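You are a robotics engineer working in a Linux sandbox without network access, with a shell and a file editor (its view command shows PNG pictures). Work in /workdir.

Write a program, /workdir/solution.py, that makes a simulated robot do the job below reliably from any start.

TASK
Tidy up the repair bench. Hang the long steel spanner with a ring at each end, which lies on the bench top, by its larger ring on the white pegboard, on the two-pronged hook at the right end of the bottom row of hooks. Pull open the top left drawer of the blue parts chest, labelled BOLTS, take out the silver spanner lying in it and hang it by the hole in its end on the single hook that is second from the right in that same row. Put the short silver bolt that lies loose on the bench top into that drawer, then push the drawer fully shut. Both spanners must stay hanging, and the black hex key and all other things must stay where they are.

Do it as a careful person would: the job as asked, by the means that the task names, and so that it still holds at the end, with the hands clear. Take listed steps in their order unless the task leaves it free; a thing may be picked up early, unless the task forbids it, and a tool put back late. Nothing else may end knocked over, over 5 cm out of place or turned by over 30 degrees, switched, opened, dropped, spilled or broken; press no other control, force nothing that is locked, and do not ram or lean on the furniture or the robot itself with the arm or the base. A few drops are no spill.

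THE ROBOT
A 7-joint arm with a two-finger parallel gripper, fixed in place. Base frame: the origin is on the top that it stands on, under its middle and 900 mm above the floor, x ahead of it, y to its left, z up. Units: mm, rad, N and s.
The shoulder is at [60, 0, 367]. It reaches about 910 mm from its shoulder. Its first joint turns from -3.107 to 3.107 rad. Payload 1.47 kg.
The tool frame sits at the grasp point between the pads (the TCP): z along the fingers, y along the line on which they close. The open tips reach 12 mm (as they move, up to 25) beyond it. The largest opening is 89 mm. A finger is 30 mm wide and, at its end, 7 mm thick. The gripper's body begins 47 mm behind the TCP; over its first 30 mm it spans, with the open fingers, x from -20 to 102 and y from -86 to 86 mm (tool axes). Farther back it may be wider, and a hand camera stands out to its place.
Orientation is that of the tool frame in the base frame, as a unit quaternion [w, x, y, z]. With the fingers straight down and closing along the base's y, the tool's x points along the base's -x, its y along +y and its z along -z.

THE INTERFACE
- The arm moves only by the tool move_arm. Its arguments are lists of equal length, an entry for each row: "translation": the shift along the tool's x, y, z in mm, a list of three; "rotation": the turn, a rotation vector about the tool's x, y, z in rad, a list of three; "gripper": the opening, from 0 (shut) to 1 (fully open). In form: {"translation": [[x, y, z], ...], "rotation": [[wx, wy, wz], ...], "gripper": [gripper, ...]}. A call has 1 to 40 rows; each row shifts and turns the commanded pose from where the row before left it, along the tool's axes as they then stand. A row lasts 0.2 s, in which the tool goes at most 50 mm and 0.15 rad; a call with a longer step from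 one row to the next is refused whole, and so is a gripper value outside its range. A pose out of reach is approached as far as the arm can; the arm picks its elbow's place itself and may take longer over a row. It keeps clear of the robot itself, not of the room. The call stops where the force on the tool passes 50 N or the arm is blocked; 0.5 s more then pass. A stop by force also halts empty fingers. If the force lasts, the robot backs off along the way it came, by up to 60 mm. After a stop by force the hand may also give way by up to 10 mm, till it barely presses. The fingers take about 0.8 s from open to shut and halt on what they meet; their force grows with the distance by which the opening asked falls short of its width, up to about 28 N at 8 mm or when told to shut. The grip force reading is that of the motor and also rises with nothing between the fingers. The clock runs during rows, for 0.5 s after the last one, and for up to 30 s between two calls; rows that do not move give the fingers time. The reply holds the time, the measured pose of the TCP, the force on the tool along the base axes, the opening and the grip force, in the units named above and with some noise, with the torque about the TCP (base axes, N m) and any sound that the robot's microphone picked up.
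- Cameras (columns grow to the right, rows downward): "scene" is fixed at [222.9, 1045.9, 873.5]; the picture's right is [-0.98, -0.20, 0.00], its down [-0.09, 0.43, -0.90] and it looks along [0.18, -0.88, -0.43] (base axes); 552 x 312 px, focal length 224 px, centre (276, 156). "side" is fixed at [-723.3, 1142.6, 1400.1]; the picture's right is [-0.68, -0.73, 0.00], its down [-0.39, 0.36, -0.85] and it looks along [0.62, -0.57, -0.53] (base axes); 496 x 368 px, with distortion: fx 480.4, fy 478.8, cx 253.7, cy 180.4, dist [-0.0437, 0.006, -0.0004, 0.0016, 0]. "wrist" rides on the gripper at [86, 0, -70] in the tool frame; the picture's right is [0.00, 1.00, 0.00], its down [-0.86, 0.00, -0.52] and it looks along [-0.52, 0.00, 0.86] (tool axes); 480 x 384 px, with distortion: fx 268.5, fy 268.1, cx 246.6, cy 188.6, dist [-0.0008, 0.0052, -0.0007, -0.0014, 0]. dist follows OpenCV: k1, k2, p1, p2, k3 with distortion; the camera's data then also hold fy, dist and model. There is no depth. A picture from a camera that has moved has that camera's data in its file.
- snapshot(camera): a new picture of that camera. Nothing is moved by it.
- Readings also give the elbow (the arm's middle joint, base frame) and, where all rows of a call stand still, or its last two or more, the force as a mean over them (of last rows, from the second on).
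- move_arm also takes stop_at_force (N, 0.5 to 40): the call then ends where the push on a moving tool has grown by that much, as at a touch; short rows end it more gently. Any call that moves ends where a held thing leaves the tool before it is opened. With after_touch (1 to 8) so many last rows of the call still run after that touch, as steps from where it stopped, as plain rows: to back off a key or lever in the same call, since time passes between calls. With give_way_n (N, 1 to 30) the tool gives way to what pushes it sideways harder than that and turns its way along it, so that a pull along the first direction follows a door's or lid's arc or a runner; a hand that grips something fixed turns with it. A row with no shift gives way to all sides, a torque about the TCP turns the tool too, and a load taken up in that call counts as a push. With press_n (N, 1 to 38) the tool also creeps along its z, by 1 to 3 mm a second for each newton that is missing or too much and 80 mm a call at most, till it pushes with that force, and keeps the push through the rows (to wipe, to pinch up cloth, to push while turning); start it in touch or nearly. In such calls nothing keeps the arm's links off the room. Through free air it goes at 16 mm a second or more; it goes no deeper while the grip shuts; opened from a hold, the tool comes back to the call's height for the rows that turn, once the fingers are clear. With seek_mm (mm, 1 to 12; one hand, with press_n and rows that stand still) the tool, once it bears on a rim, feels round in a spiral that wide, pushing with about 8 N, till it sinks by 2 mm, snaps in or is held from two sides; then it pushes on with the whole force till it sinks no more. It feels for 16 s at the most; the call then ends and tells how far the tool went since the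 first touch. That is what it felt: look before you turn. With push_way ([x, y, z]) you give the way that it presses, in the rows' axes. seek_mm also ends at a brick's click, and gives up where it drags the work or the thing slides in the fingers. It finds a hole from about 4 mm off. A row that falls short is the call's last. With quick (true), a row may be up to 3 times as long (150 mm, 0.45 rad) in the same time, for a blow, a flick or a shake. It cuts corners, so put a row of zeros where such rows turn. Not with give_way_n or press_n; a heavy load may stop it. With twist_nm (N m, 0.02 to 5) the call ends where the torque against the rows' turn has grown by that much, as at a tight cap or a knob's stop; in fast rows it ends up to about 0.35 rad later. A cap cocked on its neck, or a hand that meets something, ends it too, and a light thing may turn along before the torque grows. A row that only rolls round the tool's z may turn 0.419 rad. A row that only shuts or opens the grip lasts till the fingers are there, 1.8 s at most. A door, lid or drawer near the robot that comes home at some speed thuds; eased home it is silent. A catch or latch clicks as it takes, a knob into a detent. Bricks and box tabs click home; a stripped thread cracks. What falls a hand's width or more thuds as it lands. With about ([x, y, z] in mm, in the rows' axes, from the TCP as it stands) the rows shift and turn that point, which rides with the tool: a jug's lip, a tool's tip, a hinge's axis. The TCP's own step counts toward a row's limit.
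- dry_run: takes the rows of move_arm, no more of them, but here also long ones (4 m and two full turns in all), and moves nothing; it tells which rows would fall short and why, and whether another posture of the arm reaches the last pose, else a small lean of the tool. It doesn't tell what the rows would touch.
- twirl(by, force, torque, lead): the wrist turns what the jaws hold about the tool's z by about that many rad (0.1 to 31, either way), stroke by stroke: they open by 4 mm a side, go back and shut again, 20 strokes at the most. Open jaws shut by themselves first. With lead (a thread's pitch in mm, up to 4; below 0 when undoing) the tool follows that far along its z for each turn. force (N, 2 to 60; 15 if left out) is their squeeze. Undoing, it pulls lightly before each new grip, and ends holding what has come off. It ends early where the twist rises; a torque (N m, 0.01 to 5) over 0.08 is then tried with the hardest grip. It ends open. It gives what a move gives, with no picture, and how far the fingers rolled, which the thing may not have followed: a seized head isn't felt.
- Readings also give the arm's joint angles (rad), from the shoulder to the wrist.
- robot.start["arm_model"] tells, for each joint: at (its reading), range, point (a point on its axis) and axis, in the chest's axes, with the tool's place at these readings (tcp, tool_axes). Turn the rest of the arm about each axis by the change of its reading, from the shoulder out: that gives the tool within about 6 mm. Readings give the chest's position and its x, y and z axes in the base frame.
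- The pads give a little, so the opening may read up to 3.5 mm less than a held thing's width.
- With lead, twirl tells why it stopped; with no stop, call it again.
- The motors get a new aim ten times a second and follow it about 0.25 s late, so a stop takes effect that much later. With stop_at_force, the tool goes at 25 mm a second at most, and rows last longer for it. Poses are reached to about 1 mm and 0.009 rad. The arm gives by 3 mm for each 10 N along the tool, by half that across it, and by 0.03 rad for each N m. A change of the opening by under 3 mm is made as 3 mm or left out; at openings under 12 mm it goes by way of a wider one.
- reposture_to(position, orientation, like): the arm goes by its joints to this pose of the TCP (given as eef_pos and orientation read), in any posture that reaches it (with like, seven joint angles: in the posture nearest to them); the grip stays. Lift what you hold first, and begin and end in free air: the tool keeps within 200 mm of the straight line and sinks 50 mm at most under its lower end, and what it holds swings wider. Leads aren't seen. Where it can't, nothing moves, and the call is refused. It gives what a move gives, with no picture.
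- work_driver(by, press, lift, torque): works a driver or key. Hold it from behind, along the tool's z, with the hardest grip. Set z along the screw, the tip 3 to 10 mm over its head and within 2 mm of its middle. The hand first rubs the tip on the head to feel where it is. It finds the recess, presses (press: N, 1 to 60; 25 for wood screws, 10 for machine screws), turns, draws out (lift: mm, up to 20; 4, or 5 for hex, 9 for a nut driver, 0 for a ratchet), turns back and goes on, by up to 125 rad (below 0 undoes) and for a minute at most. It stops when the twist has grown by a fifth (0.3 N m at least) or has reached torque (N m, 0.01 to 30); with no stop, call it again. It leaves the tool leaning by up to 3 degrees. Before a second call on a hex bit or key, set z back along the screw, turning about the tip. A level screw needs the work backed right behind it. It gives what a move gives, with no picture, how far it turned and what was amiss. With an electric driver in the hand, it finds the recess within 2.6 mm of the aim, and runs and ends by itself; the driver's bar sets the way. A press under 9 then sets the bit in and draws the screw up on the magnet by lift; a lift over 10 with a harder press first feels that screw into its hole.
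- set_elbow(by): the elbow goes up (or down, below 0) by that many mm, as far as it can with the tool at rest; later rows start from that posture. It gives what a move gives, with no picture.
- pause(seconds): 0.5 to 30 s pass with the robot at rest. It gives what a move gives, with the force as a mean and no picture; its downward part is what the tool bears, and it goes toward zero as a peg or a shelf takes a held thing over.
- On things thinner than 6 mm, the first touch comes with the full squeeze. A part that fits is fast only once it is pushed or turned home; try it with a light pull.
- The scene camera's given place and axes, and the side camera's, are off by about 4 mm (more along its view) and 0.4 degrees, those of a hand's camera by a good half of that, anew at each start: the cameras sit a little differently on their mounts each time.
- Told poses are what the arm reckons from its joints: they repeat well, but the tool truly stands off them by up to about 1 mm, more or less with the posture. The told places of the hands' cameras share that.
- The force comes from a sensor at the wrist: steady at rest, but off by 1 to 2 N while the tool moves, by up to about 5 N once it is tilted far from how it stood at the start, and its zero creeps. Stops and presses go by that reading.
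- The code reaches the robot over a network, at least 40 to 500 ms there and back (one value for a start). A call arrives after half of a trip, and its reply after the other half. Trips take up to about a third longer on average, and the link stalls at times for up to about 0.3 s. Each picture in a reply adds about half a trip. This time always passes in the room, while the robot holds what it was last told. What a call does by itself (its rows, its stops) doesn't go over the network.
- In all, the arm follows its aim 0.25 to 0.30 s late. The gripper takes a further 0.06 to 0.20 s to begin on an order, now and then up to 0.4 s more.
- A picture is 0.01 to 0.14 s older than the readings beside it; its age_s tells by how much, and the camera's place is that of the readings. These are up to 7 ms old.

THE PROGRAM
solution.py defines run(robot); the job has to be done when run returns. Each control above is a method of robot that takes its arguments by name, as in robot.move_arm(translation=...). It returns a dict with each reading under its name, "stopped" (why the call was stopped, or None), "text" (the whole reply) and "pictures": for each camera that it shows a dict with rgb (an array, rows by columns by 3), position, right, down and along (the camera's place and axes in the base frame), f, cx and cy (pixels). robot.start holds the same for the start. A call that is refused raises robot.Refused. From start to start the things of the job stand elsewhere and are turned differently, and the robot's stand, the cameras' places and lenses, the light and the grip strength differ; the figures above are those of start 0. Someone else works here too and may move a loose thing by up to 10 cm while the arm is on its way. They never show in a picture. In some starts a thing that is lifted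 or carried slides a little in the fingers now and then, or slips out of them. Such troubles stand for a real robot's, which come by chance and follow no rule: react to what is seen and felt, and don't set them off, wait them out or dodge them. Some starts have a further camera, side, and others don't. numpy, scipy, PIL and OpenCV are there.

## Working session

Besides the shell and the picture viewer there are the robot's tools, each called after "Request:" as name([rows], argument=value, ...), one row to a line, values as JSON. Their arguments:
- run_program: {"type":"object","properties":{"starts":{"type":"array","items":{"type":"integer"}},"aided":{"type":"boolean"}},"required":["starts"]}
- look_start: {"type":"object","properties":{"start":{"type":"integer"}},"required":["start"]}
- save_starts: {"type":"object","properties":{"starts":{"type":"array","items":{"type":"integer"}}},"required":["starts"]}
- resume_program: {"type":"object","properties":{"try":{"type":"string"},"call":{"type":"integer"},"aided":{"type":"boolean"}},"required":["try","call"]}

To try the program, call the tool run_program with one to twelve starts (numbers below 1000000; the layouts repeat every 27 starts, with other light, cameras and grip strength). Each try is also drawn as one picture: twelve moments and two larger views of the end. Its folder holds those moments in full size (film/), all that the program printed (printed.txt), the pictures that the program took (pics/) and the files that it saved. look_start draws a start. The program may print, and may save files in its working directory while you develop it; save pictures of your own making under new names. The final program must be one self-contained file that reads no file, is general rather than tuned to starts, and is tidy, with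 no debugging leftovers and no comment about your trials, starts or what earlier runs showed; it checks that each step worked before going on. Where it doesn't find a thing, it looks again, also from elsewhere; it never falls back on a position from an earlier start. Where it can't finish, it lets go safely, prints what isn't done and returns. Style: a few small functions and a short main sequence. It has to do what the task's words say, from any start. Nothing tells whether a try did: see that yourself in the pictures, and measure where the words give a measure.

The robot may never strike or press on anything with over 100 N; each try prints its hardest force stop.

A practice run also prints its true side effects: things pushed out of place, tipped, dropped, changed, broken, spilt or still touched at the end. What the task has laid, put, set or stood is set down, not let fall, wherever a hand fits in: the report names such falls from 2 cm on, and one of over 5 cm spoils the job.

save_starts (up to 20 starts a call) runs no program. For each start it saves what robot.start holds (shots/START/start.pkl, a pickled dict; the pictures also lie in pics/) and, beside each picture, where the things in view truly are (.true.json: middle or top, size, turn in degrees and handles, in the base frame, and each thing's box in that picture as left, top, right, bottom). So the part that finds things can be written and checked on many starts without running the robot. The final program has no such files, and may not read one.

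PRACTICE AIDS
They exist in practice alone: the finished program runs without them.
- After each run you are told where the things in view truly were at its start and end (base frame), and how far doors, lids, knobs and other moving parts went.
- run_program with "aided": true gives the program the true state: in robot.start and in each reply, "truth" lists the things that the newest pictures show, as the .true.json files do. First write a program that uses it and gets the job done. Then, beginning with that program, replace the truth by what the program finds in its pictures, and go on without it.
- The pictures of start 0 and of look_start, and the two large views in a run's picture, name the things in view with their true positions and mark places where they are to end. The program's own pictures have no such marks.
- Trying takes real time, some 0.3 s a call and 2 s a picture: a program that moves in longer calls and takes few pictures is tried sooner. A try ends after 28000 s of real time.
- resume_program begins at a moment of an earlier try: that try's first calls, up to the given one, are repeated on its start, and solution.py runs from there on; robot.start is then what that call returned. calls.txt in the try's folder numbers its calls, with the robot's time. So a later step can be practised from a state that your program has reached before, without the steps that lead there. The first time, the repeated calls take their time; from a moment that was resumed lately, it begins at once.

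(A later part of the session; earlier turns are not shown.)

```bash
cd /workdir && cat dev/p_task.py
```

```text
# ---------------------------------------------------------------- finding, taking and setting down

# Places to look from: the point looked at, the camera's distance, and the surface that is searched.
OVER_BENCH = [((-113, -150, 0), 480, BENCH_TOP), ((-60, -260, 0), 380, BENCH_TOP), ((-60, -70, 0), 380, BENCH_TOP),
              ((-400, -130, 0), 480, BENCH_TOP), ((220, -170, 0), 420, BENCH_TOP)]
OVER_CHEST = [((150, 50, 358), 300, CHEST_TOP)]
OVER_DRAWER = [((104, -75, 278), 260, DRAWER_FLOOR), ((104, -45, 278), 290, DRAWER_FLOOR)]


def look_at(bot, point, distance):
    """Bring the hand's camera over a point, with the fingers out of its way."""
    tools = [frame(point, 0.36 * way - UP, way) for way in map(heading, np.radians(range(0, 360, 45)))]
    bot.travel([[moved(tool, -tool[:3, :3] @ ((86, 0, -70) + distance * unit((-0.38, 0, 0.92))))] for tool in tools])
    if bot.opening < 80:
        bot.grip(89)


def find_bench(bot):
    """Set the robot's frame to that of the parts chest."""
    pictures = list(bot.robot.start["pictures"].values())

    def fit(origin, spread, trials):
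        bot.origin, score = refine([View(picture, np.eye(4)) for picture in pictures], chest_outline, origin, spread, trials)
        return score > 0.22

    for _ in range(3):
        if fit(locate_bench(pictures), (150, 45, 0, 0, 0, 0.13), 8000):
            bot.go(moved(bot.pose, IN * min(0, -60 - bot.pose[1, 3])))
            look_at(bot, *OVER_BENCH[0][:2])
            pictures.append(bot.picture())
            if fit(bot.origin, (25, 25, 0, 0, 0, 0.07), 3000):
                return
        else:
            bot.move(moved(bot.pose, 30 * bot.pose[:3, 0]), force=5)
            pictures.append(bot.picture())
    raise Failed("the bench and the parts chest were not found")


def sight(view, thing, pose, near):
    """The thing's pose, if it lies within about `near` mm of the given one."""
    pose, score = refine([view], thing.outline, pose, (near, near, 0, 0, 0, min(0.3, near / thing.reach)))
    return pose if score > 0.5 else None


def search(bot, thing, lookouts, misses=()):
    """Where the thing lies, and a view of it; `misses` are poses at which a closer look did not show it."""
    for point, distance, surface in lookouts:
        with contextlib.suppress(Failed):
            look_at(bot, point, distance)
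        view = bot.view()
        for pose, score in candidates(view, thing, surface, 4):
            if surface is BENCH_TOP and (score < 0.8 or box_distance(place(pose, thing.middle), ROOM[1:3]) < -25):
                continue
            pose, score = refine([view], thing.outline, pose, (4, 4, 0, 0, 0, 6 / thing.reach), 400)
            if score > 0.45 and sum(apart(pose, miss) < 15 for miss in misses) < 2:
                return pose, view
    raise Failed(f"the {thing.name} was not found")


def in_drawer(pose):
    return DRAWER_MOUTH[2] < pose[2, 3] < CHEST[2]


def straddle(bot, thing, pose, grips):
    """Bring the open fingers down beside the thing, looking on the way. Return the grip used, or None if it has moved."""
    grip = grips[bot.travel([[backed(g.tool, 130), g.tool] + ([] if g.last is None else [g.last]) for g in grips],
                            [3 * g.merit for g in grips])]
    offset = np.linalg.inv(pose) @ grip.tool
    bot.grip(grip.opening)
    for distance, near in ((35, 6), (0, 4)):
        pose = sight(bot.view(), thing, pose, near)
        if pose is None:
            return None
        tool = pose @ offset
        bot.way_out = [backed(tool, 130)]
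        if distance:
            bot.go(backed(tool, 110), backed(tool, distance), step=15, force=8)
    if bot.touch(tool, tool[:3, 2], 4) < -4:
        raise Failed(f"a finger landed on something beside the {thing.name}")
    bot.move(moved(bot.pose, 0.9 * UP))
    return grip


def pick_up(bot, thing, lookouts, lean=0):
    """Find the thing, take it by its sides and lift it clear. A bolt that is in the drawer is left there."""
    misses = []
    for _ in range(8):
        pose, view = search(bot, thing, lookouts, misses)
        if in_drawer(pose) and thing is BOLT:
            return
        boxes = bot.boxes[1:] if pose[2, 3] < CHEST[2] else ROOM[2:]
        grips = drawer_grips(thing, pose, lean) if in_drawer(pose) else open_grips(thing, pose, lean, view, bot.origin, boxes)
        grip = grips and straddle(bot, thing, pose, grips)
        if not grip:
            misses.append(pose)
        elif grip.last is not None:
            bot.move(*sweep(bot.pose, grip), force=10, opening=grip.narrow)
            bot.way_out = [backed(bot.pose, 130)]
            bot.grip(bot.opening + 5)
        else:
            bot.grip(0)
            if abs(bot.opening - thing.width) > 4.5:
                bot.grip(grip.opening)
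                raise Failed(f"the fingers missed the {thing.name}")
            bot.thing, bot.held = thing, np.linalg.inv(grip.tool) @ pose
            if in_drawer(pose):
                bot.way_out = way_out_of_drawer(thing, bot.held, bot.pose)
            return bot.back_out()
        bot.back_out()
    raise Failed(f"the {thing.name} could not be taken")


def set_down(bot, spot, boxes):
    """Lower what the hand holds till it rests at the spot, and let it go."""
    thing = bot.thing
    poses = [frame(spot + thing.rest * UP - thing.middle[0] * way, UP, way) for way in map(heading, np.radians(range(0, 360, 30)))]
    grips = roomy([Grip(0, pose @ np.linalg.inv(bot.held), thing.width + 12) for pose in poses], boxes, 4, 6)
    grip = grips[bot.travel([[backed(g.tool, 130), g.tool] for g in grips], [3 * g.merit for g in grips])]
    bot.way_out = [backed(grip.tool, 130)]
    if bot.touch(grip.tool, grip.tool[:3, 2], 4) < -18:
        raise Failed(f"the {thing.name} met something on its way down")
    bot.release(grip.opening)
    bot.back_out()


# ---------------------------------------------------------------- hanging

def upright(position, pitch=0, swing=0, tilt=0):
    """A spanner with its ring at the top. The ring's axis is raised by `pitch`; the shank is swung to the right round
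    that axis and then lowered by `tilt`."""
    pose = frame(position, UP * np.sin(pitch) - IN * np.cos(pitch), UP)
    pose[:3, :3] = pose[:3, :3] @ Rotation.from_euler("ZY", (swing, -tilt)).as_matrix()
    return pose


def threading(hook, bend, side, swing, tilt):
    """The poses that take a ring down over the tip of the prong on that side, round its bend and along it."""
    bend, steep, swing = bend + 1.25 * side * hook.spread * RIGHT, np.arctan2(TIP[2], -TIP[1]), side * swing
    return [upright(bend + 1.7 * TIP, steep, swing, tilt), upright(bend + 0.35 * TIP, steep, swing, tilt),
            upright(bend + (0, 0.7, 1.2), 0.6, swing), upright(bend + 5 * PRONG, 0.3, swing),
            upright(bend + 6 * PRONG, 0.25), upright(bend + hook.depth * PRONG, 0.06)]


def stations(hook, side):
    """Where the ring is while the hook is looked at from both sides."""
    return [upright(hook.bend + TIP + (way * (50 + hook.spread), -55, 15)) for way in (-side, side)]


def carrying(bot, poses, step):
    """The tool poses that take the held spanner through the poses, in steps of `step` mm at its ring."""
    poses = [bot.pose @ bot.held, *poses]
    return [pose @ np.linalg.inv(bot.held) for a, b in zip(poses, poses[1:]) for pose in between(a, b, step, step / 70)]


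def see_hold(bot):
    """See how the spanner sits in the fingers, and return that view."""
    picture, pivot = bot.picture(), moved(np.eye(4), -RIGHT * bot.held[0, 3])
    pieces = bot.thing.pieces - pivot[:3, 3]
    pieces = pieces[pieces[:, 0, 0] > 16]
    pose, score = refine([View(picture, bot.tool)], lambda *_: pieces, bot.held @ pivot, (12, 1.5, 2.5, 0.04, 0.2, 0.04))
    if score < 0.4:
        raise Failed(f"the {bot.thing.name} does not show in the fingers as it should")
    bot.held = pose @ np.linalg.inv(pivot)
    return View(picture, bot.origin)


def see_hook(views, hook, bend, near):
    spread = (near, near, min(near, 6), 0, 0, 0.02)
    pose, score = refine(views, functools.partial(hook_outline, hook=hook), moved(np.eye(4), bend), spread, 3000)
    if score < 0.33:
        raise Failed("the hook does not show")
    return pose[:3, 3]


def aim_at_hook(bot, hook):
    """Look at the hook and the held ring from both sides, then from over the tip; return the ring's way onto the hook."""
    side = np.sign(np.linalg.inv(bot.origin)[0, 3] - hook.bend[0])
    ways = list(itertools.product((0, 0.5, 0.95), hook.tilts))
    options = [stations(hook, side) + threading(hook, hook.bend, side, *way) for way in ways]
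    way = ways[bot.travel([poses @ np.linalg.inv(bot.held) for poses in options], [-10 * swing - 100 * tilt for swing, tilt in ways])]
    views = [see_hold(bot)]
    bot.go(stations(hook, side)[1] @ np.linalg.inv(bot.held), step=20)
    views.append(see_hold(bot))
    bend = see_hook(views, hook, hook.bend, 14)
    over = threading(hook, bend, side, *way)[0]
    bot.way_out = carrying(bot, [moved(over, -40 * IN)], 8)[::-1]
    bot.go(*carrying(bot, [moved(over, -40 * IN), over], 8))
    views.append(see_hold(bot))
    return threading(hook, see_hook(views, hook, bend, 3), side, *way)


def hangs(bot, thing, ring):
    """Whether the spanner shows, from one of a few places, hanging with its ring there."""
    start = bot.pose
    for side in (0, 40, -40):
        bot.go(moved(start, (side, -50, 10)), opening=89)
        if refine([bot.view()], lambda *_: thing.pieces, upright(ring, 0), (6, 6, 6, 0.1, 0.1, 0.1))[1] > 0.3:
            return True
    return False


def hang(bot, thing, hook, lookouts):
    """Hang a spanner by its ring. For a far hook it is taken with the hand leaning back, which gains reach."""
    if not bot.thing:
        far = np.linalg.norm(place(bot.origin, hook.bend) - bot.arm.points[0]) > 680
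        pick_up(bot, thing, lookouts, -0.42 if far else 0)
    path = carrying(bot, aim_at_hook(bot, hook), 2)
    bot.way_out = path[::-1] + bot.way_out
    if not bot.move(*path, force=4) or apart(bot.pose, path[-1]) > 4:
        del bot.way_out[:np.argmin([apart(pose, bot.pose) for pose in path[::-1]])]
        raise Failed(f"the {thing.name} caught on the hook")
    if bot.move(moved(bot.pose, -UP * (thing.hole + 4)), step=1, force=3):
        raise Failed(f"the hook does not bear the {thing.name}")
    ring, bot.way_out = (bot.pose @ bot.held)[:3, 3], [moved(bot.pose, -60 * IN)]
    bot.release(36)
    bot.back_out()
    if not hangs(bot, thing, ring):
        raise Failed(f"the {thing.name} does not show on its hook")


# ---------------------------------------------------------------- the drawer

def knob_grip(out):
    """The tool pose that holds the knob, slantwise from above, when the drawer is so far out."""
    return frame(KNOB + (0, -8.5 - out, 6), IN * np.sin(0.7) - UP * np.cos(0.7), -IN)


def see_drawer(bot):
    """See how far the drawer is out. While it is shut, the chest's corner shows and gives the chest's place closely."""
    start = bot.pose
    for side in (0, -40, 40):
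        if side:
            bot.go(moved(start, side * RIGHT))
        view = View(bot.picture(), np.eye(4))
        if bot.drawer < 10:
            origin, score = refine([view], corner_outline, bot.origin, (12, 12, 3, 0, 0, 0.03), 3000)
            if score < 0.45:
                continue
            bot.origin = origin
        pose, score = refine([view], drawer_outline, bot.origin @ moved(np.eye(4), -TRAVEL / 2 * IN), (0, 0.6 * TRAVEL, 0, 0, 0, 0))
        if score > 0.3:
            bot.drawer = -(np.linalg.inv(bot.origin) @ pose)[1, 3]
            return
    raise Failed("the drawer's front does not show")


def slide_drawer(bot, goal):
    """Take the knob, and pull or push the drawer to the end of its travel."""
    bot.travel([[backed(knob_grip(bot.drawer), 100), knob_grip(bot.drawer), knob_grip(goal), backed(knob_grip(goal), 100)]])
    see_drawer(bot)
    grip, way = knob_grip(bot.drawer), -IN if goal else IN
    bot.go(backed(grip, 35), opening=45)
    bot.way_out = [backed(grip, 100)]
    bot.move(grip, step=10, force=8)
    bot.grip(0)
    gripped, end = abs(bot.opening - 17.5) < 4, moved(bot.pose, (bot.drawer - goal) * IN)
    if gripped:
        bot.move(moved(end, -8 * way), step=15, force=38)
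        for force in (12, 25):
            bot.move(moved(end, 14 * way), step=2, force=force)
            if (bot.pose - end)[:3, 3] @ way > -3:
                break
        bot.drawer = goal + (end - bot.pose)[1, 3]
    bot.way_out = [backed(bot.pose, 100)]
    bot.grip(45)
    bot.back_out()
    see_drawer(bot)
    if not gripped or abs(bot.drawer - goal) > (6 if goal else 3):
        raise Failed(f"the drawer is {bot.drawer:.0f} mm out")


def stow_bolt(bot):
    if not bot.thing:
        pick_up(bot, BOLT, OVER_BENCH + OVER_DRAWER + OVER_CHEST)
    if bot.thing:
        set_down(bot, DRAWER_MOUTH, DRAWER_WALLS)
    search(bot, BOLT, OVER_DRAWER)


# ---------------------------------------------------------------- the job

def put_aside(bot):
    """Lay what the hand holds on top of the chest."""
    with contextlib.suppress(Failed, bot.robot.Refused):
        if bot.thing:
            set_down(bot, np.array([150, 70, CHEST[2]]), ROOM[2:])


def persist(bot, step):
    """Try a step several times, now and then with a new grip; tell whether it worked."""
    for attempt in range(8):
        try:
            step()
            return True
        except (Failed, bot.robot.Refused) as trouble:
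            print(f"Trouble: {trouble}")
        with contextlib.suppress(Failed, bot.robot.Refused):
            bot.back_out()
        if attempt % 2:
            put_aside(bot)
    return False


def run(robot):
    bot = Bot(robot)
    steps = {"find the bench": lambda: find_bench(bot),
             "hang the ring spanner": lambda: hang(bot, RING_SPANNER, DOUBLE_HOOK, OVER_BENCH + OVER_CHEST),
             "open the drawer": lambda: slide_drawer(bot, TRAVEL),
             "hang the silver spanner": lambda: hang(bot, SILVER_SPANNER, SINGLE_HOOK, OVER_DRAWER + OVER_CHEST + OVER_BENCH),
             "put the bolt into the drawer": lambda: stow_bolt(bot),
             "shut the drawer": lambda: slide_drawer(bot, 0)}
    for number, step in enumerate(steps.values()):
        if not persist(bot, step):
            print("Not done: " + "; ".join(list(steps)[number:]))
            return
    print("The bench is tidy.")
```

```bash
cd /workdir && cat dev/p_vis.py dev/p_find.py dev/p_things.py dev/z_log.py; cat build.sh
```

```text
# ---------------------------------------------------------------- pictures

class View:
    """A picture, and where the points of one frame (`origin`, a pose in the base frame) fall in it."""

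    def __init__(self, picture, origin):
        left, _, right = np.linalg.svd([picture["right"], picture["down"], picture["along"]])
        self.axes = left @ right @ origin[:3, :3]
        self.eye = place(np.linalg.inv(origin), picture["position"])
        self.focal = np.array([picture["f"], picture.get("fy", picture["f"])])
        self.centre = np.array([picture["cx"], picture["cy"]]) - 0.5
        self.dist = picture.get("dist", np.zeros(5))
        self.rgb = np.asarray(picture["rgb"], np.float32)
        self.fields = {}

    def project(self, points):
        x, y, depth = np.moveaxis(((points - self.eye) @ self.axes.T).astype(np.float32), -1, 0)
        x, y = (np.clip(v / np.maximum(depth, 1), -2, 2) for v in (x, y))
        k1, k2, p1, p2, k3 = map(float, self.dist)
        r = x * x + y * y
        gain = 1 + r * (k1 + r * (k2 + r * k3)) + 2 * (p1 * y + p2 * x)
        return (np.stack([x * gain + p2 * r, y * gain + p1 * r], -1) * self.focal + self.centre).astype(np.float32)

    def sample(self, image, points):
        """The image's values at points (rows, columns, 3); zero outside the picture."""
        return cv2.remap(image, self.project(points), None, cv2.INTER_LINEAR)

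    def fit(self, pieces, blur):
        """How well each outline (outlines, pieces, 2 ends, 3) lies on edges: a value for each piece, 1 at best."""
        if blur not in self.fields:
            self.fields[blur] = edge_field(self.rgb, blur)
        ends = self.project(pieces)
        field = cv2.remap(self.fields[blur], (ends[:, :, 0] + ends[:, :, 1]) / 2, None, cv2.INTER_LINEAR)
        return (field * doubled(ends[:, :, 1] - ends[:, :, 0])).sum(-1)


def doubled(way):
    """The direction of a line as (cos, sin) of twice its angle, the same for both of its senses."""
    x, y = way[..., 0], way[..., 1]
    return np.stack([x * x - y * y, 2 * x * y], -1) / (x * x + y * y + 1e-9)[..., None]


def edge_field(rgb, blur):
    """The doubled direction of the edges, weighted by a strength that levels off."""
    level = cv2.GaussianBlur(np.sqrt(rgb + 4), (0, 0), 0.7)
    dx, dy = cv2.Sobel(level, -1, 1, 0) / 8, cv2.Sobel(level, -1, 0, 1) / 8
    power = (dx * dx + dy * dy).mean(-1)
    field = np.dstack([(dy * dy - dx * dx).mean(-1), -2 * (dx * dy).mean(-1)]) / ((power + 0.012) ** 0.78)[..., None]
    return cv2.GaussianBlur(field, (0, 0), blur) if blur else field


def polyline(corners, step):
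    """A line through the corners, cut into short pieces."""
    corners = np.asarray(corners, float)
    runs = [np.linspace(a, b, int(np.linalg.norm(b - a) / step) + 2) for a, b in zip(corners, corners[1:])]
    return np.concatenate([np.stack([run[:-1], run[1:]], 1) for run in runs])


def circle(x, radius, z, first=0, last=360):
    angles = np.radians(np.linspace(first, last, int(np.radians(last - first) * radius / 1.3) + 2))
    return np.c_[x + radius * np.cos(angles), radius * np.sin(angles), np.full(len(angles), z)]


def posed(pose, changes):
    """The pose after each change: a shift and a rotation vector, in the pose's own axes."""
    poses = np.tile(np.eye(4), (len(changes), 1, 1))
    poses[:, :3, :3], poses[:, :3, 3] = Rotation.from_rotvec(changes[:, 3:]).as_matrix(), changes[:, :3]
    return pose @ poses


def refine(views, outline, pose, spread, trials=1500):
    """The pose, within about `spread` (3 shifts, 3 turns) of the given one, where the outline best meets the edges."""
    random, outlines = np.random.default_rng(0), [outline(view, pose) for view in views]

    def score(changes, blur):
        poses = posed(pose, changes).astype(np.float32)
        return np.concatenate([view.fit((pieces.reshape(-1, 3).astype(np.float32) @ poses[:, :3, :3].transpose(0, 2, 1)
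                                         + poses[:, None, :3, 3]).reshape(len(poses), -1, 2, 3), blur)
                               for view, pieces in zip(views, outlines)], 1).mean(1)

    spread = np.asarray(spread, float)
    best = random.uniform(-1, 1, (trials, 6)) * spread
    for blur in (3, 2, 2, 1, 1, 1, 0, 0, 0, 0):
        elite = best[np.argsort(-score(best, blur))[:20]]
        steps = elite[random.integers(20, size=400)] - elite[random.integers(20, size=400)]
        steps = steps * random.random((400, 1)) + random.normal(0, 0.005 + 0.015 * blur, (400, 6)) * spread
        best = np.clip(np.r_[np.zeros((1, 6)), elite, elite[random.integers(20, size=400)] + steps], -1.3 * spread, 1.3 * spread)
    scores = score(best, 0)
    return posed(pose, best[[scores.argmax()]])[0], scores.max()


def flat_map(view, image, height, xs, ys):
    """The image as it lies on the level plane at that height, over a grid."""
    return view.sample(image, np.dstack([*np.meshgrid(xs, ys), np.full((len(ys), len(xs)), height)]))


def warmth(view):
    """High on wood, near zero on grey and below zero on blue."""
    red, _, blue = cv2.split(cv2.GaussianBlur(view.rgb, (0, 0), 0.8))
    return (red - blue) / (red + blue + 15)


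def bare(view):
    """Near one where the picture shows anything but wood."""
    return np.clip((0.34 - warmth(view)) * 7, 0, 1)


def locate_bench(pictures):
    """The rough pose of the chest's front left foot, from where its blue top and the wooden bench top show."""
    cell, grid = 15, np.arange(-1500, 1501, 15.0)
    views = [View(picture, np.eye(4)) for picture in pictures]
    blue = sum(flat_map(v, np.clip((-warmth(v) - 0.1) * 12, -0.5, 1), CHEST[2], grid, grid) for v in views)
    wood = sum(flat_map(v, np.clip((warmth(v) - 0.3) * 12, -0.5, 1), 0, grid, grid) for v in views)
    x, y = np.meshgrid(*[np.arange(-66, 67) * cell] * 2)
    best = (-np.inf, None)
    for yaw in np.radians(np.arange(0, 360, 3)):
        right, back = x * np.cos(yaw) + y * np.sin(yaw), y * np.cos(yaw) - x * np.sin(yaw)
        score = 0
        for image, low, high, rim in ((blue, (0, 0), CHEST[:2], 45), (wood, BENCH[0], BENCH[1], 90)):
            outside = np.maximum.reduce([low[0] - right, right - high[0], low[1] - back, back - high[1]])
            inner, outer = outside < 0, (outside >= 0) & (outside < rim)
            template = inner / inner.sum() - 0.5 * outer / outer.sum()
            score = score + cv2.filter2D(image, -1, template.astype(np.float32), borderType=cv2.BORDER_CONSTANT)
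        score[np.hypot(*np.meshgrid(grid, grid)) > 1000] = -np.inf
        row, column = np.unravel_index(score.argmax(), score.shape)
        if score[row, column] > best[0]:
            best = score[row, column], frame((grid[column], grid[row], 0), UP, np.array([np.cos(yaw), np.sin(yaw), 0]))
    return best[1]


def finger_outline(opening):
    y = opening / 2
    one = np.r_[polyline([(15.7, y + 7.2, -3), (15.7, y + 7.2, 9)], 0.9), polyline([(15.7, y + 6, 10), (15.7, y + 2, 10)], 0.3),
                polyline([(12, y, 10.6), (-12, y, 10.6)], 1.8), polyline([(-14.1, y, 9), (-14.1, y, -22)], 2.3)]
    return np.r_[one, one * [1, -1, 1]]


def chest_outline(view, pose):
    """The edges of the chest that the camera can see, and those of the bench top."""
    eye, size = place(np.linalg.inv(pose), view.eye), np.array(CHEST)
    corners = [np.array(c) for c in itertools.product((0, 1), repeat=3)]
    lines = [polyline([a * size, b * size], 12) for a, b in itertools.combinations(corners, 2) if np.abs(a - b).sum() == 1
             and ((a == b) & np.where(a == 1, eye > size, eye < 0)).any()]
    (left, front), (right, back) = BENCH
    return np.concatenate(lines + [polyline([(0, back, 0), (left, back, 0), (left, front, 0), (right, front, 0), (right, 0, 0)], 30)])


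def rod_outline(view, pose, rods, radius):
    """The two sides of each straight rod, as the camera sees them."""
    eye, sides = place(np.linalg.inv(pose), view.eye), []
    for a, b, step in rods:
        aside = radius * unit(np.cross(np.subtract(b, a), a - eye))
        sides += [polyline([a + sign * aside, b + sign * aside], step) for sign in (1, -1)]
    return np.concatenate(sides)


def hook_outline(view, pose, hook):
    bends = np.outer(np.unique((-hook.spread, hook.spread)), RIGHT)
    return rod_outline(view, pose, [rod for b in bends for rod in ((b + TIP, b, 1.5), (b, b + hook.length * PRONG, 4))], 2.2)


def drawer_outline(view, pose):
    """The label and the knob of the top left drawer."""
    label = polyline([(59.3, -3, 317.5), (148.7, -3, 317.5), (148.7, -3, 339.5), (59.3, -3, 339.5), (59.3, -3, 317.5)], 4)
    return np.r_[label, polyline(circle(0, 8.8, 0)[:, [0, 2, 1]] + KNOB, 4), rod_outline(view, pose, [(KNOB, KNOB + 20 * IN, 2)], 8.8)]


def corner_outline(view, pose):
    """The chest's top left corner, with the drawer under the top left one."""
    edges = [polyline([(-1, 0, 150), (-1, 0, 358), (250, 0, 358)], 5), polyline([(10, 0, 353.5), (250, 0, 353.5)], 5)]
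    return np.concatenate(edges + [drawer_outline(view, pose) - 90 * UP])

# ---------------------------------------------------------------- loose things

def mirrored(*parts):
    """The closed loop that has these points on one side of the x axis."""
    side = np.concatenate(parts)
    return np.r_[side, side[::-1] * [1, -1, 1], side[:1]]


class Thing:
    """A long flat thing that lies along -x from the middle of its ring (or head), `rest` mm above what bears it.

    It is `width` wide where it is taken, which is `grip` mm along it, or further by one of the values of `leeway`.
    """

    def __init__(self, name, rest, width, grip, leeway, loops):
        self.name, self.rest, self.width, self.loops = name, rest, width, loops
        self.grip, self.leeway = grip, leeway
        self.pieces = np.concatenate([polyline(loop, 2.5) for loop in loops])
        self.middle = RIGHT * (loops[0][:, 0].min() + loops[0][:, 0].max()) / 2
        self.reach, self.hole = np.ptp(loops[0][:, 0]) / 2, max(loop[0, 0] for loop in loops[1:] or loops)

    def under(self, pose, along):
        """The point of the ground under the thing, so far along it."""
        return place(pose, (-along, 0, -self.rest))

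    def outline(self, view, pose):
        """The pieces of the outline that the chest's top does not hide."""
        points = place(pose, self.pieces[:, 0])
        u, n, _ = (points + (view.eye - points) * (CHEST[2] - points[:, 2:]) / (view.eye[2] - points[:, 2:])).T
        hidden = (points[:, 2] < CHEST[2]) & (u > 0) & (n > -2)
        return self.pieces[~hidden] if hidden.mean() < 0.6 else self.pieces

    def template(self, yaw, cell):
        """What the edges' directions and the share of bare metal are around the thing's middle."""
        half, turn = int(self.reach / cell) + 6, Rotation.from_rotvec(yaw * UP).as_matrix()[:2] / cell
        image = np.zeros((2 * half + 1, 2 * half + 1, 3), np.float32)
        ends = (self.pieces - self.middle) @ turn.T + half
        column, row = np.int32(np.round(ends.mean(1))).T
        np.add.at(image[..., :2], (row, column), doubled(ends[:, 1] - ends[:, 0]) / len(ends))
        loops = [np.int32(16 * ((loop - self.middle) @ turn.T + half)) for loop in self.loops]
        inside = cv2.fillPoly(np.zeros(image.shape[:2], np.uint8), loops, 1, shift=4)
        around = cv2.dilate(inside, np.ones((7, 7), np.uint8)) - inside
        image[..., 2] = inside / inside.sum() - around / around.sum()
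        return image


RING_SPANNER = Thing("ring spanner", 3, 12, 62, (-16, 0, 16), [
    mirrored(circle(0, 17.7, 0, 0, 160), [(-17, 5.9, 2), (-144, 5.9, 2)], circle(-160, 16.4, 0, 22, 180)),
    circle(0, 12, 0), circle(-160, 10.7, 0)])
SILVER_SPANNER = Thing("silver spanner", 5, 13, 66, range(-28, 13, 4), [
    mirrored(circle(0, 10.6, 4, 0, 135), [(-10, 7.3, 2), (-20, 6.3, 2), (-40, 5.8, 2), (-70, 6.2, 2), (-100, 6.8, 2),
                                          (-120, 7.5, 2), (-133, 9, 2)], circle(-149, 14.8, 2, 42, 140)),
    circle(0, 7, 4)])
BOLT = Thing("bolt", 9, 18, 4, (-8, 0, 8), [mirrored([(3.3, 8.7, 2), (-3.3, 8.7, 2), (-3.3, 4.9, 0), (-33.5, 4.9, 0)])])


def candidates(view, thing, surface, count):
    """The poses on a level surface (two opposite corners) that look most like the thing, with their scores."""
    cell, (low, high) = 2.0, np.array(surface, float)
    xs, ys = (np.arange(low[k] - 10, high[k] + 10, cell) for k in (0, 1))
    level = low[2] + thing.rest
    rgb = flat_map(view, view.rgb, level, xs, ys)
    seen = cv2.erode(flat_map(view, np.ones_like(view.rgb[..., 0]), level, xs, ys), np.ones((5, 5), np.uint8))
    metal = flat_map(view, bare(view), level, xs, ys)
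    image = np.dstack([edge_field(rgb, 0.8) * seen[..., None], np.where(seen > 0.9, metal, 0.5)])
    best, yaws = np.full(seen.shape, -1.0), np.zeros(seen.shape)
    for yaw in np.linspace(0, 2 * np.pi, int(1.5 * thing.reach), endpoint=False):
        template = thing.template(yaw, cell)
        score = sum(cv2.filter2D(image[..., k], -1, template[..., k], borderType=cv2.BORDER_REPLICATE) for k in range(3))
        margin = thing.reach * np.abs([np.cos(yaw), np.sin(yaw)]) - 4
        score[:, (xs < low[0] + margin[0]) | (xs > high[0] - margin[0])] = -1
        score[(ys < low[1] + margin[1]) | (ys > high[1] - margin[1])] = -1
        yaws[score > best], best = yaw, np.maximum(best, score)
    rows, columns = np.nonzero(best == ndimage.maximum_filter(best, 15))
    found = []
    for k in np.argsort(-best[rows, columns])[:count]:
        row, column = rows[k], columns[k]
        way = np.array([np.cos(yaws[row, column]), np.sin(yaws[row, column]), 0])
        found.append((frame((xs[column], ys[row], level) - thing.middle[0] * way, UP, way), best[row, column]))
    return found


def large_ring_first(view, pose):
    """Whether the ring at the ring spanner's pose is the larger one: how far each ring's metal reaches to the sides."""
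    x, y = np.meshgrid(np.arange(-4, 4.1), np.r_[np.arange(-20, -14.9, 0.5), np.arange(15, 20.1, 0.5)])
    near, far = (view.sample(bare(view), place(pose, np.dstack([x - along, y, 0 * x]))).mean() for along in (0, 160))
    return near - far


# ======== development only
import pickle, sys, time
np.set_printoptions(precision=1, suppress=True, linewidth=200)
_S = {"views": [], "fits": []}
def LOG(*a):
    with open("dbg.txt", "a") as f: print(*a, file=f)
def _who(d=2):
    f = sys._getframe(d); names = []
    while f and len(names) < 3:
        if f.f_code.co_name not in ("w", "<lambda>", "persist", "run", "_run"): names.append(f.f_code.co_name)
        f = f.f_back
    return "<".join(names[:2])
def _pp(T): return f"{T[:3,3]} yaw {np.degrees(yaw_of(T)):.1f}"
_refine = refine
def refine(views, outline, pose, spread, trials=1500):
    P, s = _refine(views, outline, pose, spread, trials)
    D = np.linalg.inv(pose) @ P
    LOG(f"   FIT#{len(_S['fits'])}", _who(), f"score {s:.2f}", "at", _pp(P), "d", D[:3, 3], np.degrees(Rotation.from_matrix(D[:3, :3]).as_rotvec()))
    _S["fits"].append((_who(), s, [(np.uint8(v.rgb), v.project(place(P, outline(v, pose)))) for v in views[-3:]]))
    if getattr(outline, "__self__", None) is RING_SPANNER: LOG("     large ring first %.2f" % large_ring_first(views[0], P))
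    return P, s
_cand = candidates
def candidates(view, thing, surface, count):
    c = _cand(view, thing, surface, count)
    LOG("   CAND", thing.name, *[f"| {_pp(p)} {s:.2f}" for p, s in c[:3]])
    return c
class _R:
    def __init__(s, r): s.r, s.start, s.Refused, s.n, s.bot = r, r.start, r.Refused, 0, None
    def __getattr__(s, name):
        def w(**k):
            try: r = getattr(s.r, name)(**k)
            except s.Refused as e:
                LOG("REFUSED", name, str(e)[:150], np.round(k.get("like", 0), 2).tolist()); raise
            s.n += 1; b = s.bot
            if name == "snapshot":
                _S["views"].append((s.n, _who(), b.origin, b.tool, b.lens, r))
                for t in r.get("truth", []):
                    if t["name"] in ("19 mm ring spanner", "spanner", "axle bolt"):
                        LOG("     truth", t["name"], place(np.linalg.inv(b.origin), t["centre"]), round(t["yaw"] - np.degrees(yaw_of(b.origin))), t.get("tilt"))
                return r
            extra = [f"{a}: {str(v)[:90]}" for a, v in r.items() if "reach" in a or "sound" in a or "heard" in a]
            q = np.round(r["joint angles"], 1).tolist()
            LOG(s.n, f"{r['time_s']:.0f}s", _who(), len(k["translation"]) if name == "move_arm" else "R", place(np.linalg.inv(b.origin), r["eef_pos"]),
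                "F", b.origin[:3, :3].T @ r["contact_force"], "op", r["opening"], r["finger_force"], q if name != "move_arm" else "", (r["stopped"] or "")[:75], *extra)
            return r
        return w
_init = Bot.__init__
def _i(self, robot):
    robot.bot = self; _init(self, robot)
Bot.__init__ = _i
_print = print
def print(*a, **k):
    _print(*a, **k)
    if "file" not in k: LOG("PRINT", *a)
_run = run
def run(robot):
    r = _R(robot)
    try: _run(r)
    finally:
        pickle.dump(_S, open("log.pkl", "wb")); LOG("cpu", time.process_time())
cd /workdir/dev
cat p_head.py p_arm.py p_vis.py p_find.py p_things.py p_grasp.py p_bot.py p_task.py > ../final.py
if [ "$1" = final ]; then cp ../final.py ../solution.py; else cat ../final.py z_log.py > ../solution.py; fi
cd ..; python -c "import solution" && wc -l final.py
```

```bash
cd /workdir && cat dev/rep.py dev/showfits.py dev/offl.py dev/t_plan.py; ls runs/010_start0 runs/010_start0/pics | head -60; cat runs/010_start0/printed.txt; cat runs/010_start1/printed.txt
```

```text
"""short report of a run: rep.py 010_start0 [all]"""
import sys,re,glob
for run in sorted(glob.glob('/workdir/runs/'+sys.argv[1])):
    print('==',run.split('/')[-1]); L=open(run+'/dbg.txt').read().splitlines(); n='0'; out=[]
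    for l in L:
        m=re.match(r'(\d+) \d+s',l)
        if m: n=m.group(1)
        m=re.match(r'\s+FIT#(\d+) (\w+)<\S* score (\S+)',l)
        if m: out.append(f"{ {'__init__':'i','fit':'B','search':'S','sight':'s','see_hold':'h','see_hook':'K','hangs':'H','see_drawer':'D'}.get(m.group(2),m.group(2))}{m.group(3).replace('0.','.')}")
        if l.startswith(('PRINT','REFUSED')): out.append(f'\n  [{n}] {l[:110]}\n ')
        if 'reach' in l or ('stopped' in l and 'as much as was asked' not in l and 'force on the tool changed' not in l): out.append('\n  '+l[:230]+'\n ')
    print(' ',*out,L[-1])
import sys,pickle,glob,cv2,numpy as np
sys.path.insert(0,'/workdir')
from mont import mont
run=glob.glob('/workdir/runs/'+sys.argv[1]+'*')[0] if '_' not in sys.argv[1] else '/workdir/runs/'+sys.argv[1]
S=pickle.load(open(run+'/log.pkl','rb')); ims=[]; s=float(sys.argv[3])
for a in sys.argv[4:]:
    k,_,j=a.partition('.'); who,sc,vs=S['fits'][int(k)]; rgb,uv=vs[int(j or -1)]
    im=cv2.resize(np.ascontiguousarray(rgb[:,:,::-1]),None,fx=s,fy=s,interpolation=cv2.INTER_CUBIC)
    for p in uv[:,0]: cv2.circle(im,tuple(np.int32(((p+.5)*s-.5)*8)),6,(0,255,0),-1,cv2.LINE_AA,3)
    cv2.putText(im,f'{a} {who} {sc:.2f}',(5,15),0,.5,(0,0,255),1); ims.append(im)
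mont(ims,int(sys.argv[2]),'/workdir/v/a.png')
import sys,time; sys.path.insert(0,'/workdir/dev')
from util import *
from ex_lib import pose_of
CHEST=(598,180,358); BENCH=((-730,-400),(625,200)); KNOB=np.array([104,-25,298.]); ORG=np.array([-37,-140.4,0])
exec(open('/workdir/dev/p_head.py').read()+open('/workdir/dev/p_vis.py').read()+open('/workdir/dev/p_find.py').read()+open('/workdir/dev/p_things.py').read())
def calib(s):
    F=finger_outline(s['opening']); P,sc=refine([View(s['pictures']['wrist'],pose_of(s))],lambda v,p:F,np.eye(4),[8,6,8,0,0,.01]); return -P[:3,3]
import glob
def runviews(run):
    B,log=pickle.load(open(f'/workdir/runs/{run}/log.pkl','rb')); s,_,th=start(int(run.split('start')[1])); sh=calib(s)
    C=moved(B,B[:3,:3]@ORG); out={}
    for t,c,r in log:
        p=dict(r['pictures'][c]); p['position']=p['position']+(B@r['pose'])[:3,:3]@sh; v=View(p,C); v.p=p; v.truth={x['name']:x for x in r['truth']}; out[t]=v
    return C,out,th
def true_pose(C,t):
    a=np.radians(t['yaw']); return np.linalg.inv(C)@frame(t['centre'],UP,np.array([np.cos(a),np.sin(a),0]))
def rect(v,P,x0,x1,y0,y1,z,s):
    X,Y=np.meshgrid(np.arange(x0,x1,1/s),np.arange(y1,y0,-1/s))
    im=cv2.remap(np.uint8(v.rgb[:,:,::-1]),v.project(place(P,np.dstack([X,Y,X*0+z]))),None,cv2.INTER_CUBIC)
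    for x in range(-200,200,10):
        for y in range(-200,200,10):
            if x0<=x<x1 and y0<y<=y1: cv2.circle(im,(int((x-x0)*s),int((y1-y)*s)),1,(0,0,255) if x and y else (0,255,0),-1)
    return im
DATA=[r.split('/')[-1] for r in sorted(glob.glob('/workdir/runs/00[78]_*'))]
import sys; sys.path.insert(0,'/workdir/dev'); sys.path.insert(0,'/workdir')
from util import start
import time
exec(open('/workdir/final.py').read())
np.set_printoptions(precision=2,suppress=True,linewidth=160)
ORG=np.array([-37,-140.4,0])
def table(i,thing,hook,grips):
    s,B,th=start(i); C=moved(B,B[:3,:3]@ORG); arm=Arm(s); room=(np.linalg.inv(C),ROOM+[OPEN_DRAWER]); now=np.array(s['joint angles'])
    side=np.sign(room[0][0,3]-hook.bend[0]); print(i,thing.name,side)
    for lean,along in grips:
        P=frame((0,0,thing.rest),UP,RIGHT); held=np.linalg.inv(pinch(thing.under(P,along),0,np.radians(lean),26))@P; inv=np.linalg.inv(held)
        hand=np.r_[HAND_BALLS,np.c_[place(held,np.outer(np.linspace(0,2,5),thing.middle)),np.full(5,22)]]
        print('  ',lean,along,end=': ')
        for swing in (0,.5,.95):
            r=[arm.postures([C@p@inv for p in stations(hook,side)+threading(hook,hook.bend,side,swing,t)],now,room,hand) for t in hook.tilts]
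            print(*['%3d'%x[0][0] if x else '  -' for x in r],end=' | ')
        print(flush=True)
if __name__=='__main__':
  for i in (0,3): table(i,SILVER_SPANNER,SINGLE_HOOK,[(0,58),(0,78),(-8,58),(-8,74),(-16,58),(-16,70),(-24,58),(-24,70)])
  for i in (1,2,4,9): table(i,SILVER_SPANNER,SINGLE_HOOK,[(8,58),(0,58),(-12,70),(-24,66)])
  for i in (0,2): table(i,RING_SPANNER,DOUBLE_HOOK,[(12,62),(0,62),(-12,62)])
runs/010_start0:
calls.txt
dbg.txt
film
film.png
log.pkl
pics
printed.txt
solution.py

runs/010_start0/pics:
000_scene.json
000_scene.png
000_side.json
000_side.png
000_wrist.json
000_wrist.png
004_wrist.json
004_wrist.png
007_wrist.json
007_wrist.png
011_wrist.json
011_wrist.png
014_wrist.json
014_wrist.png
026_wrist.json
026_wrist.png
029_wrist.json
029_wrist.png
032_wrist.json
032_wrist.png
042_wrist.json
042_wrist.png
048_wrist.json
048_wrist.png
059_wrist.json
059_wrist.png
064_wrist.json
064_wrist.png
067_wrist.json
067_wrist.png
070_wrist.json
070_wrist.png
081_wrist.json
081_wrist.png
085_wrist.json
085_wrist.png
087_wrist.json
087_wrist.png
117_wrist.json
117_wrist.png
119_wrist.json
119_wrist.png
122_wrist.json
122_wrist.png
124_wrist.json
124_wrist.png
126_wrist.json
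126_wrist.png
129_wrist.json
Trouble: the arm found no way
Trouble: the arm found no way
Trouble: the arm found no way
Trouble: the arm found no way
Trouble: the arm found no way
Trouble: the arm found no way
Trouble: the arm found no way
Trouble: the arm found no way
Not done: hang the silver spanner; put the bolt into the drawer; shut the drawer
Trouble: the drawer's front does not show
Trouble: the drawer's front does not show
Trouble: the drawer's front does not show
Trouble: the drawer's front does not show
Trouble: the drawer's front does not show
Trouble: the drawer's front does not show
Trouble: the drawer's front does not show
Trouble: the drawer's front does not show
Not done: open the drawer; hang the silver spanner; put the bolt into the drawer; shut the drawer
```

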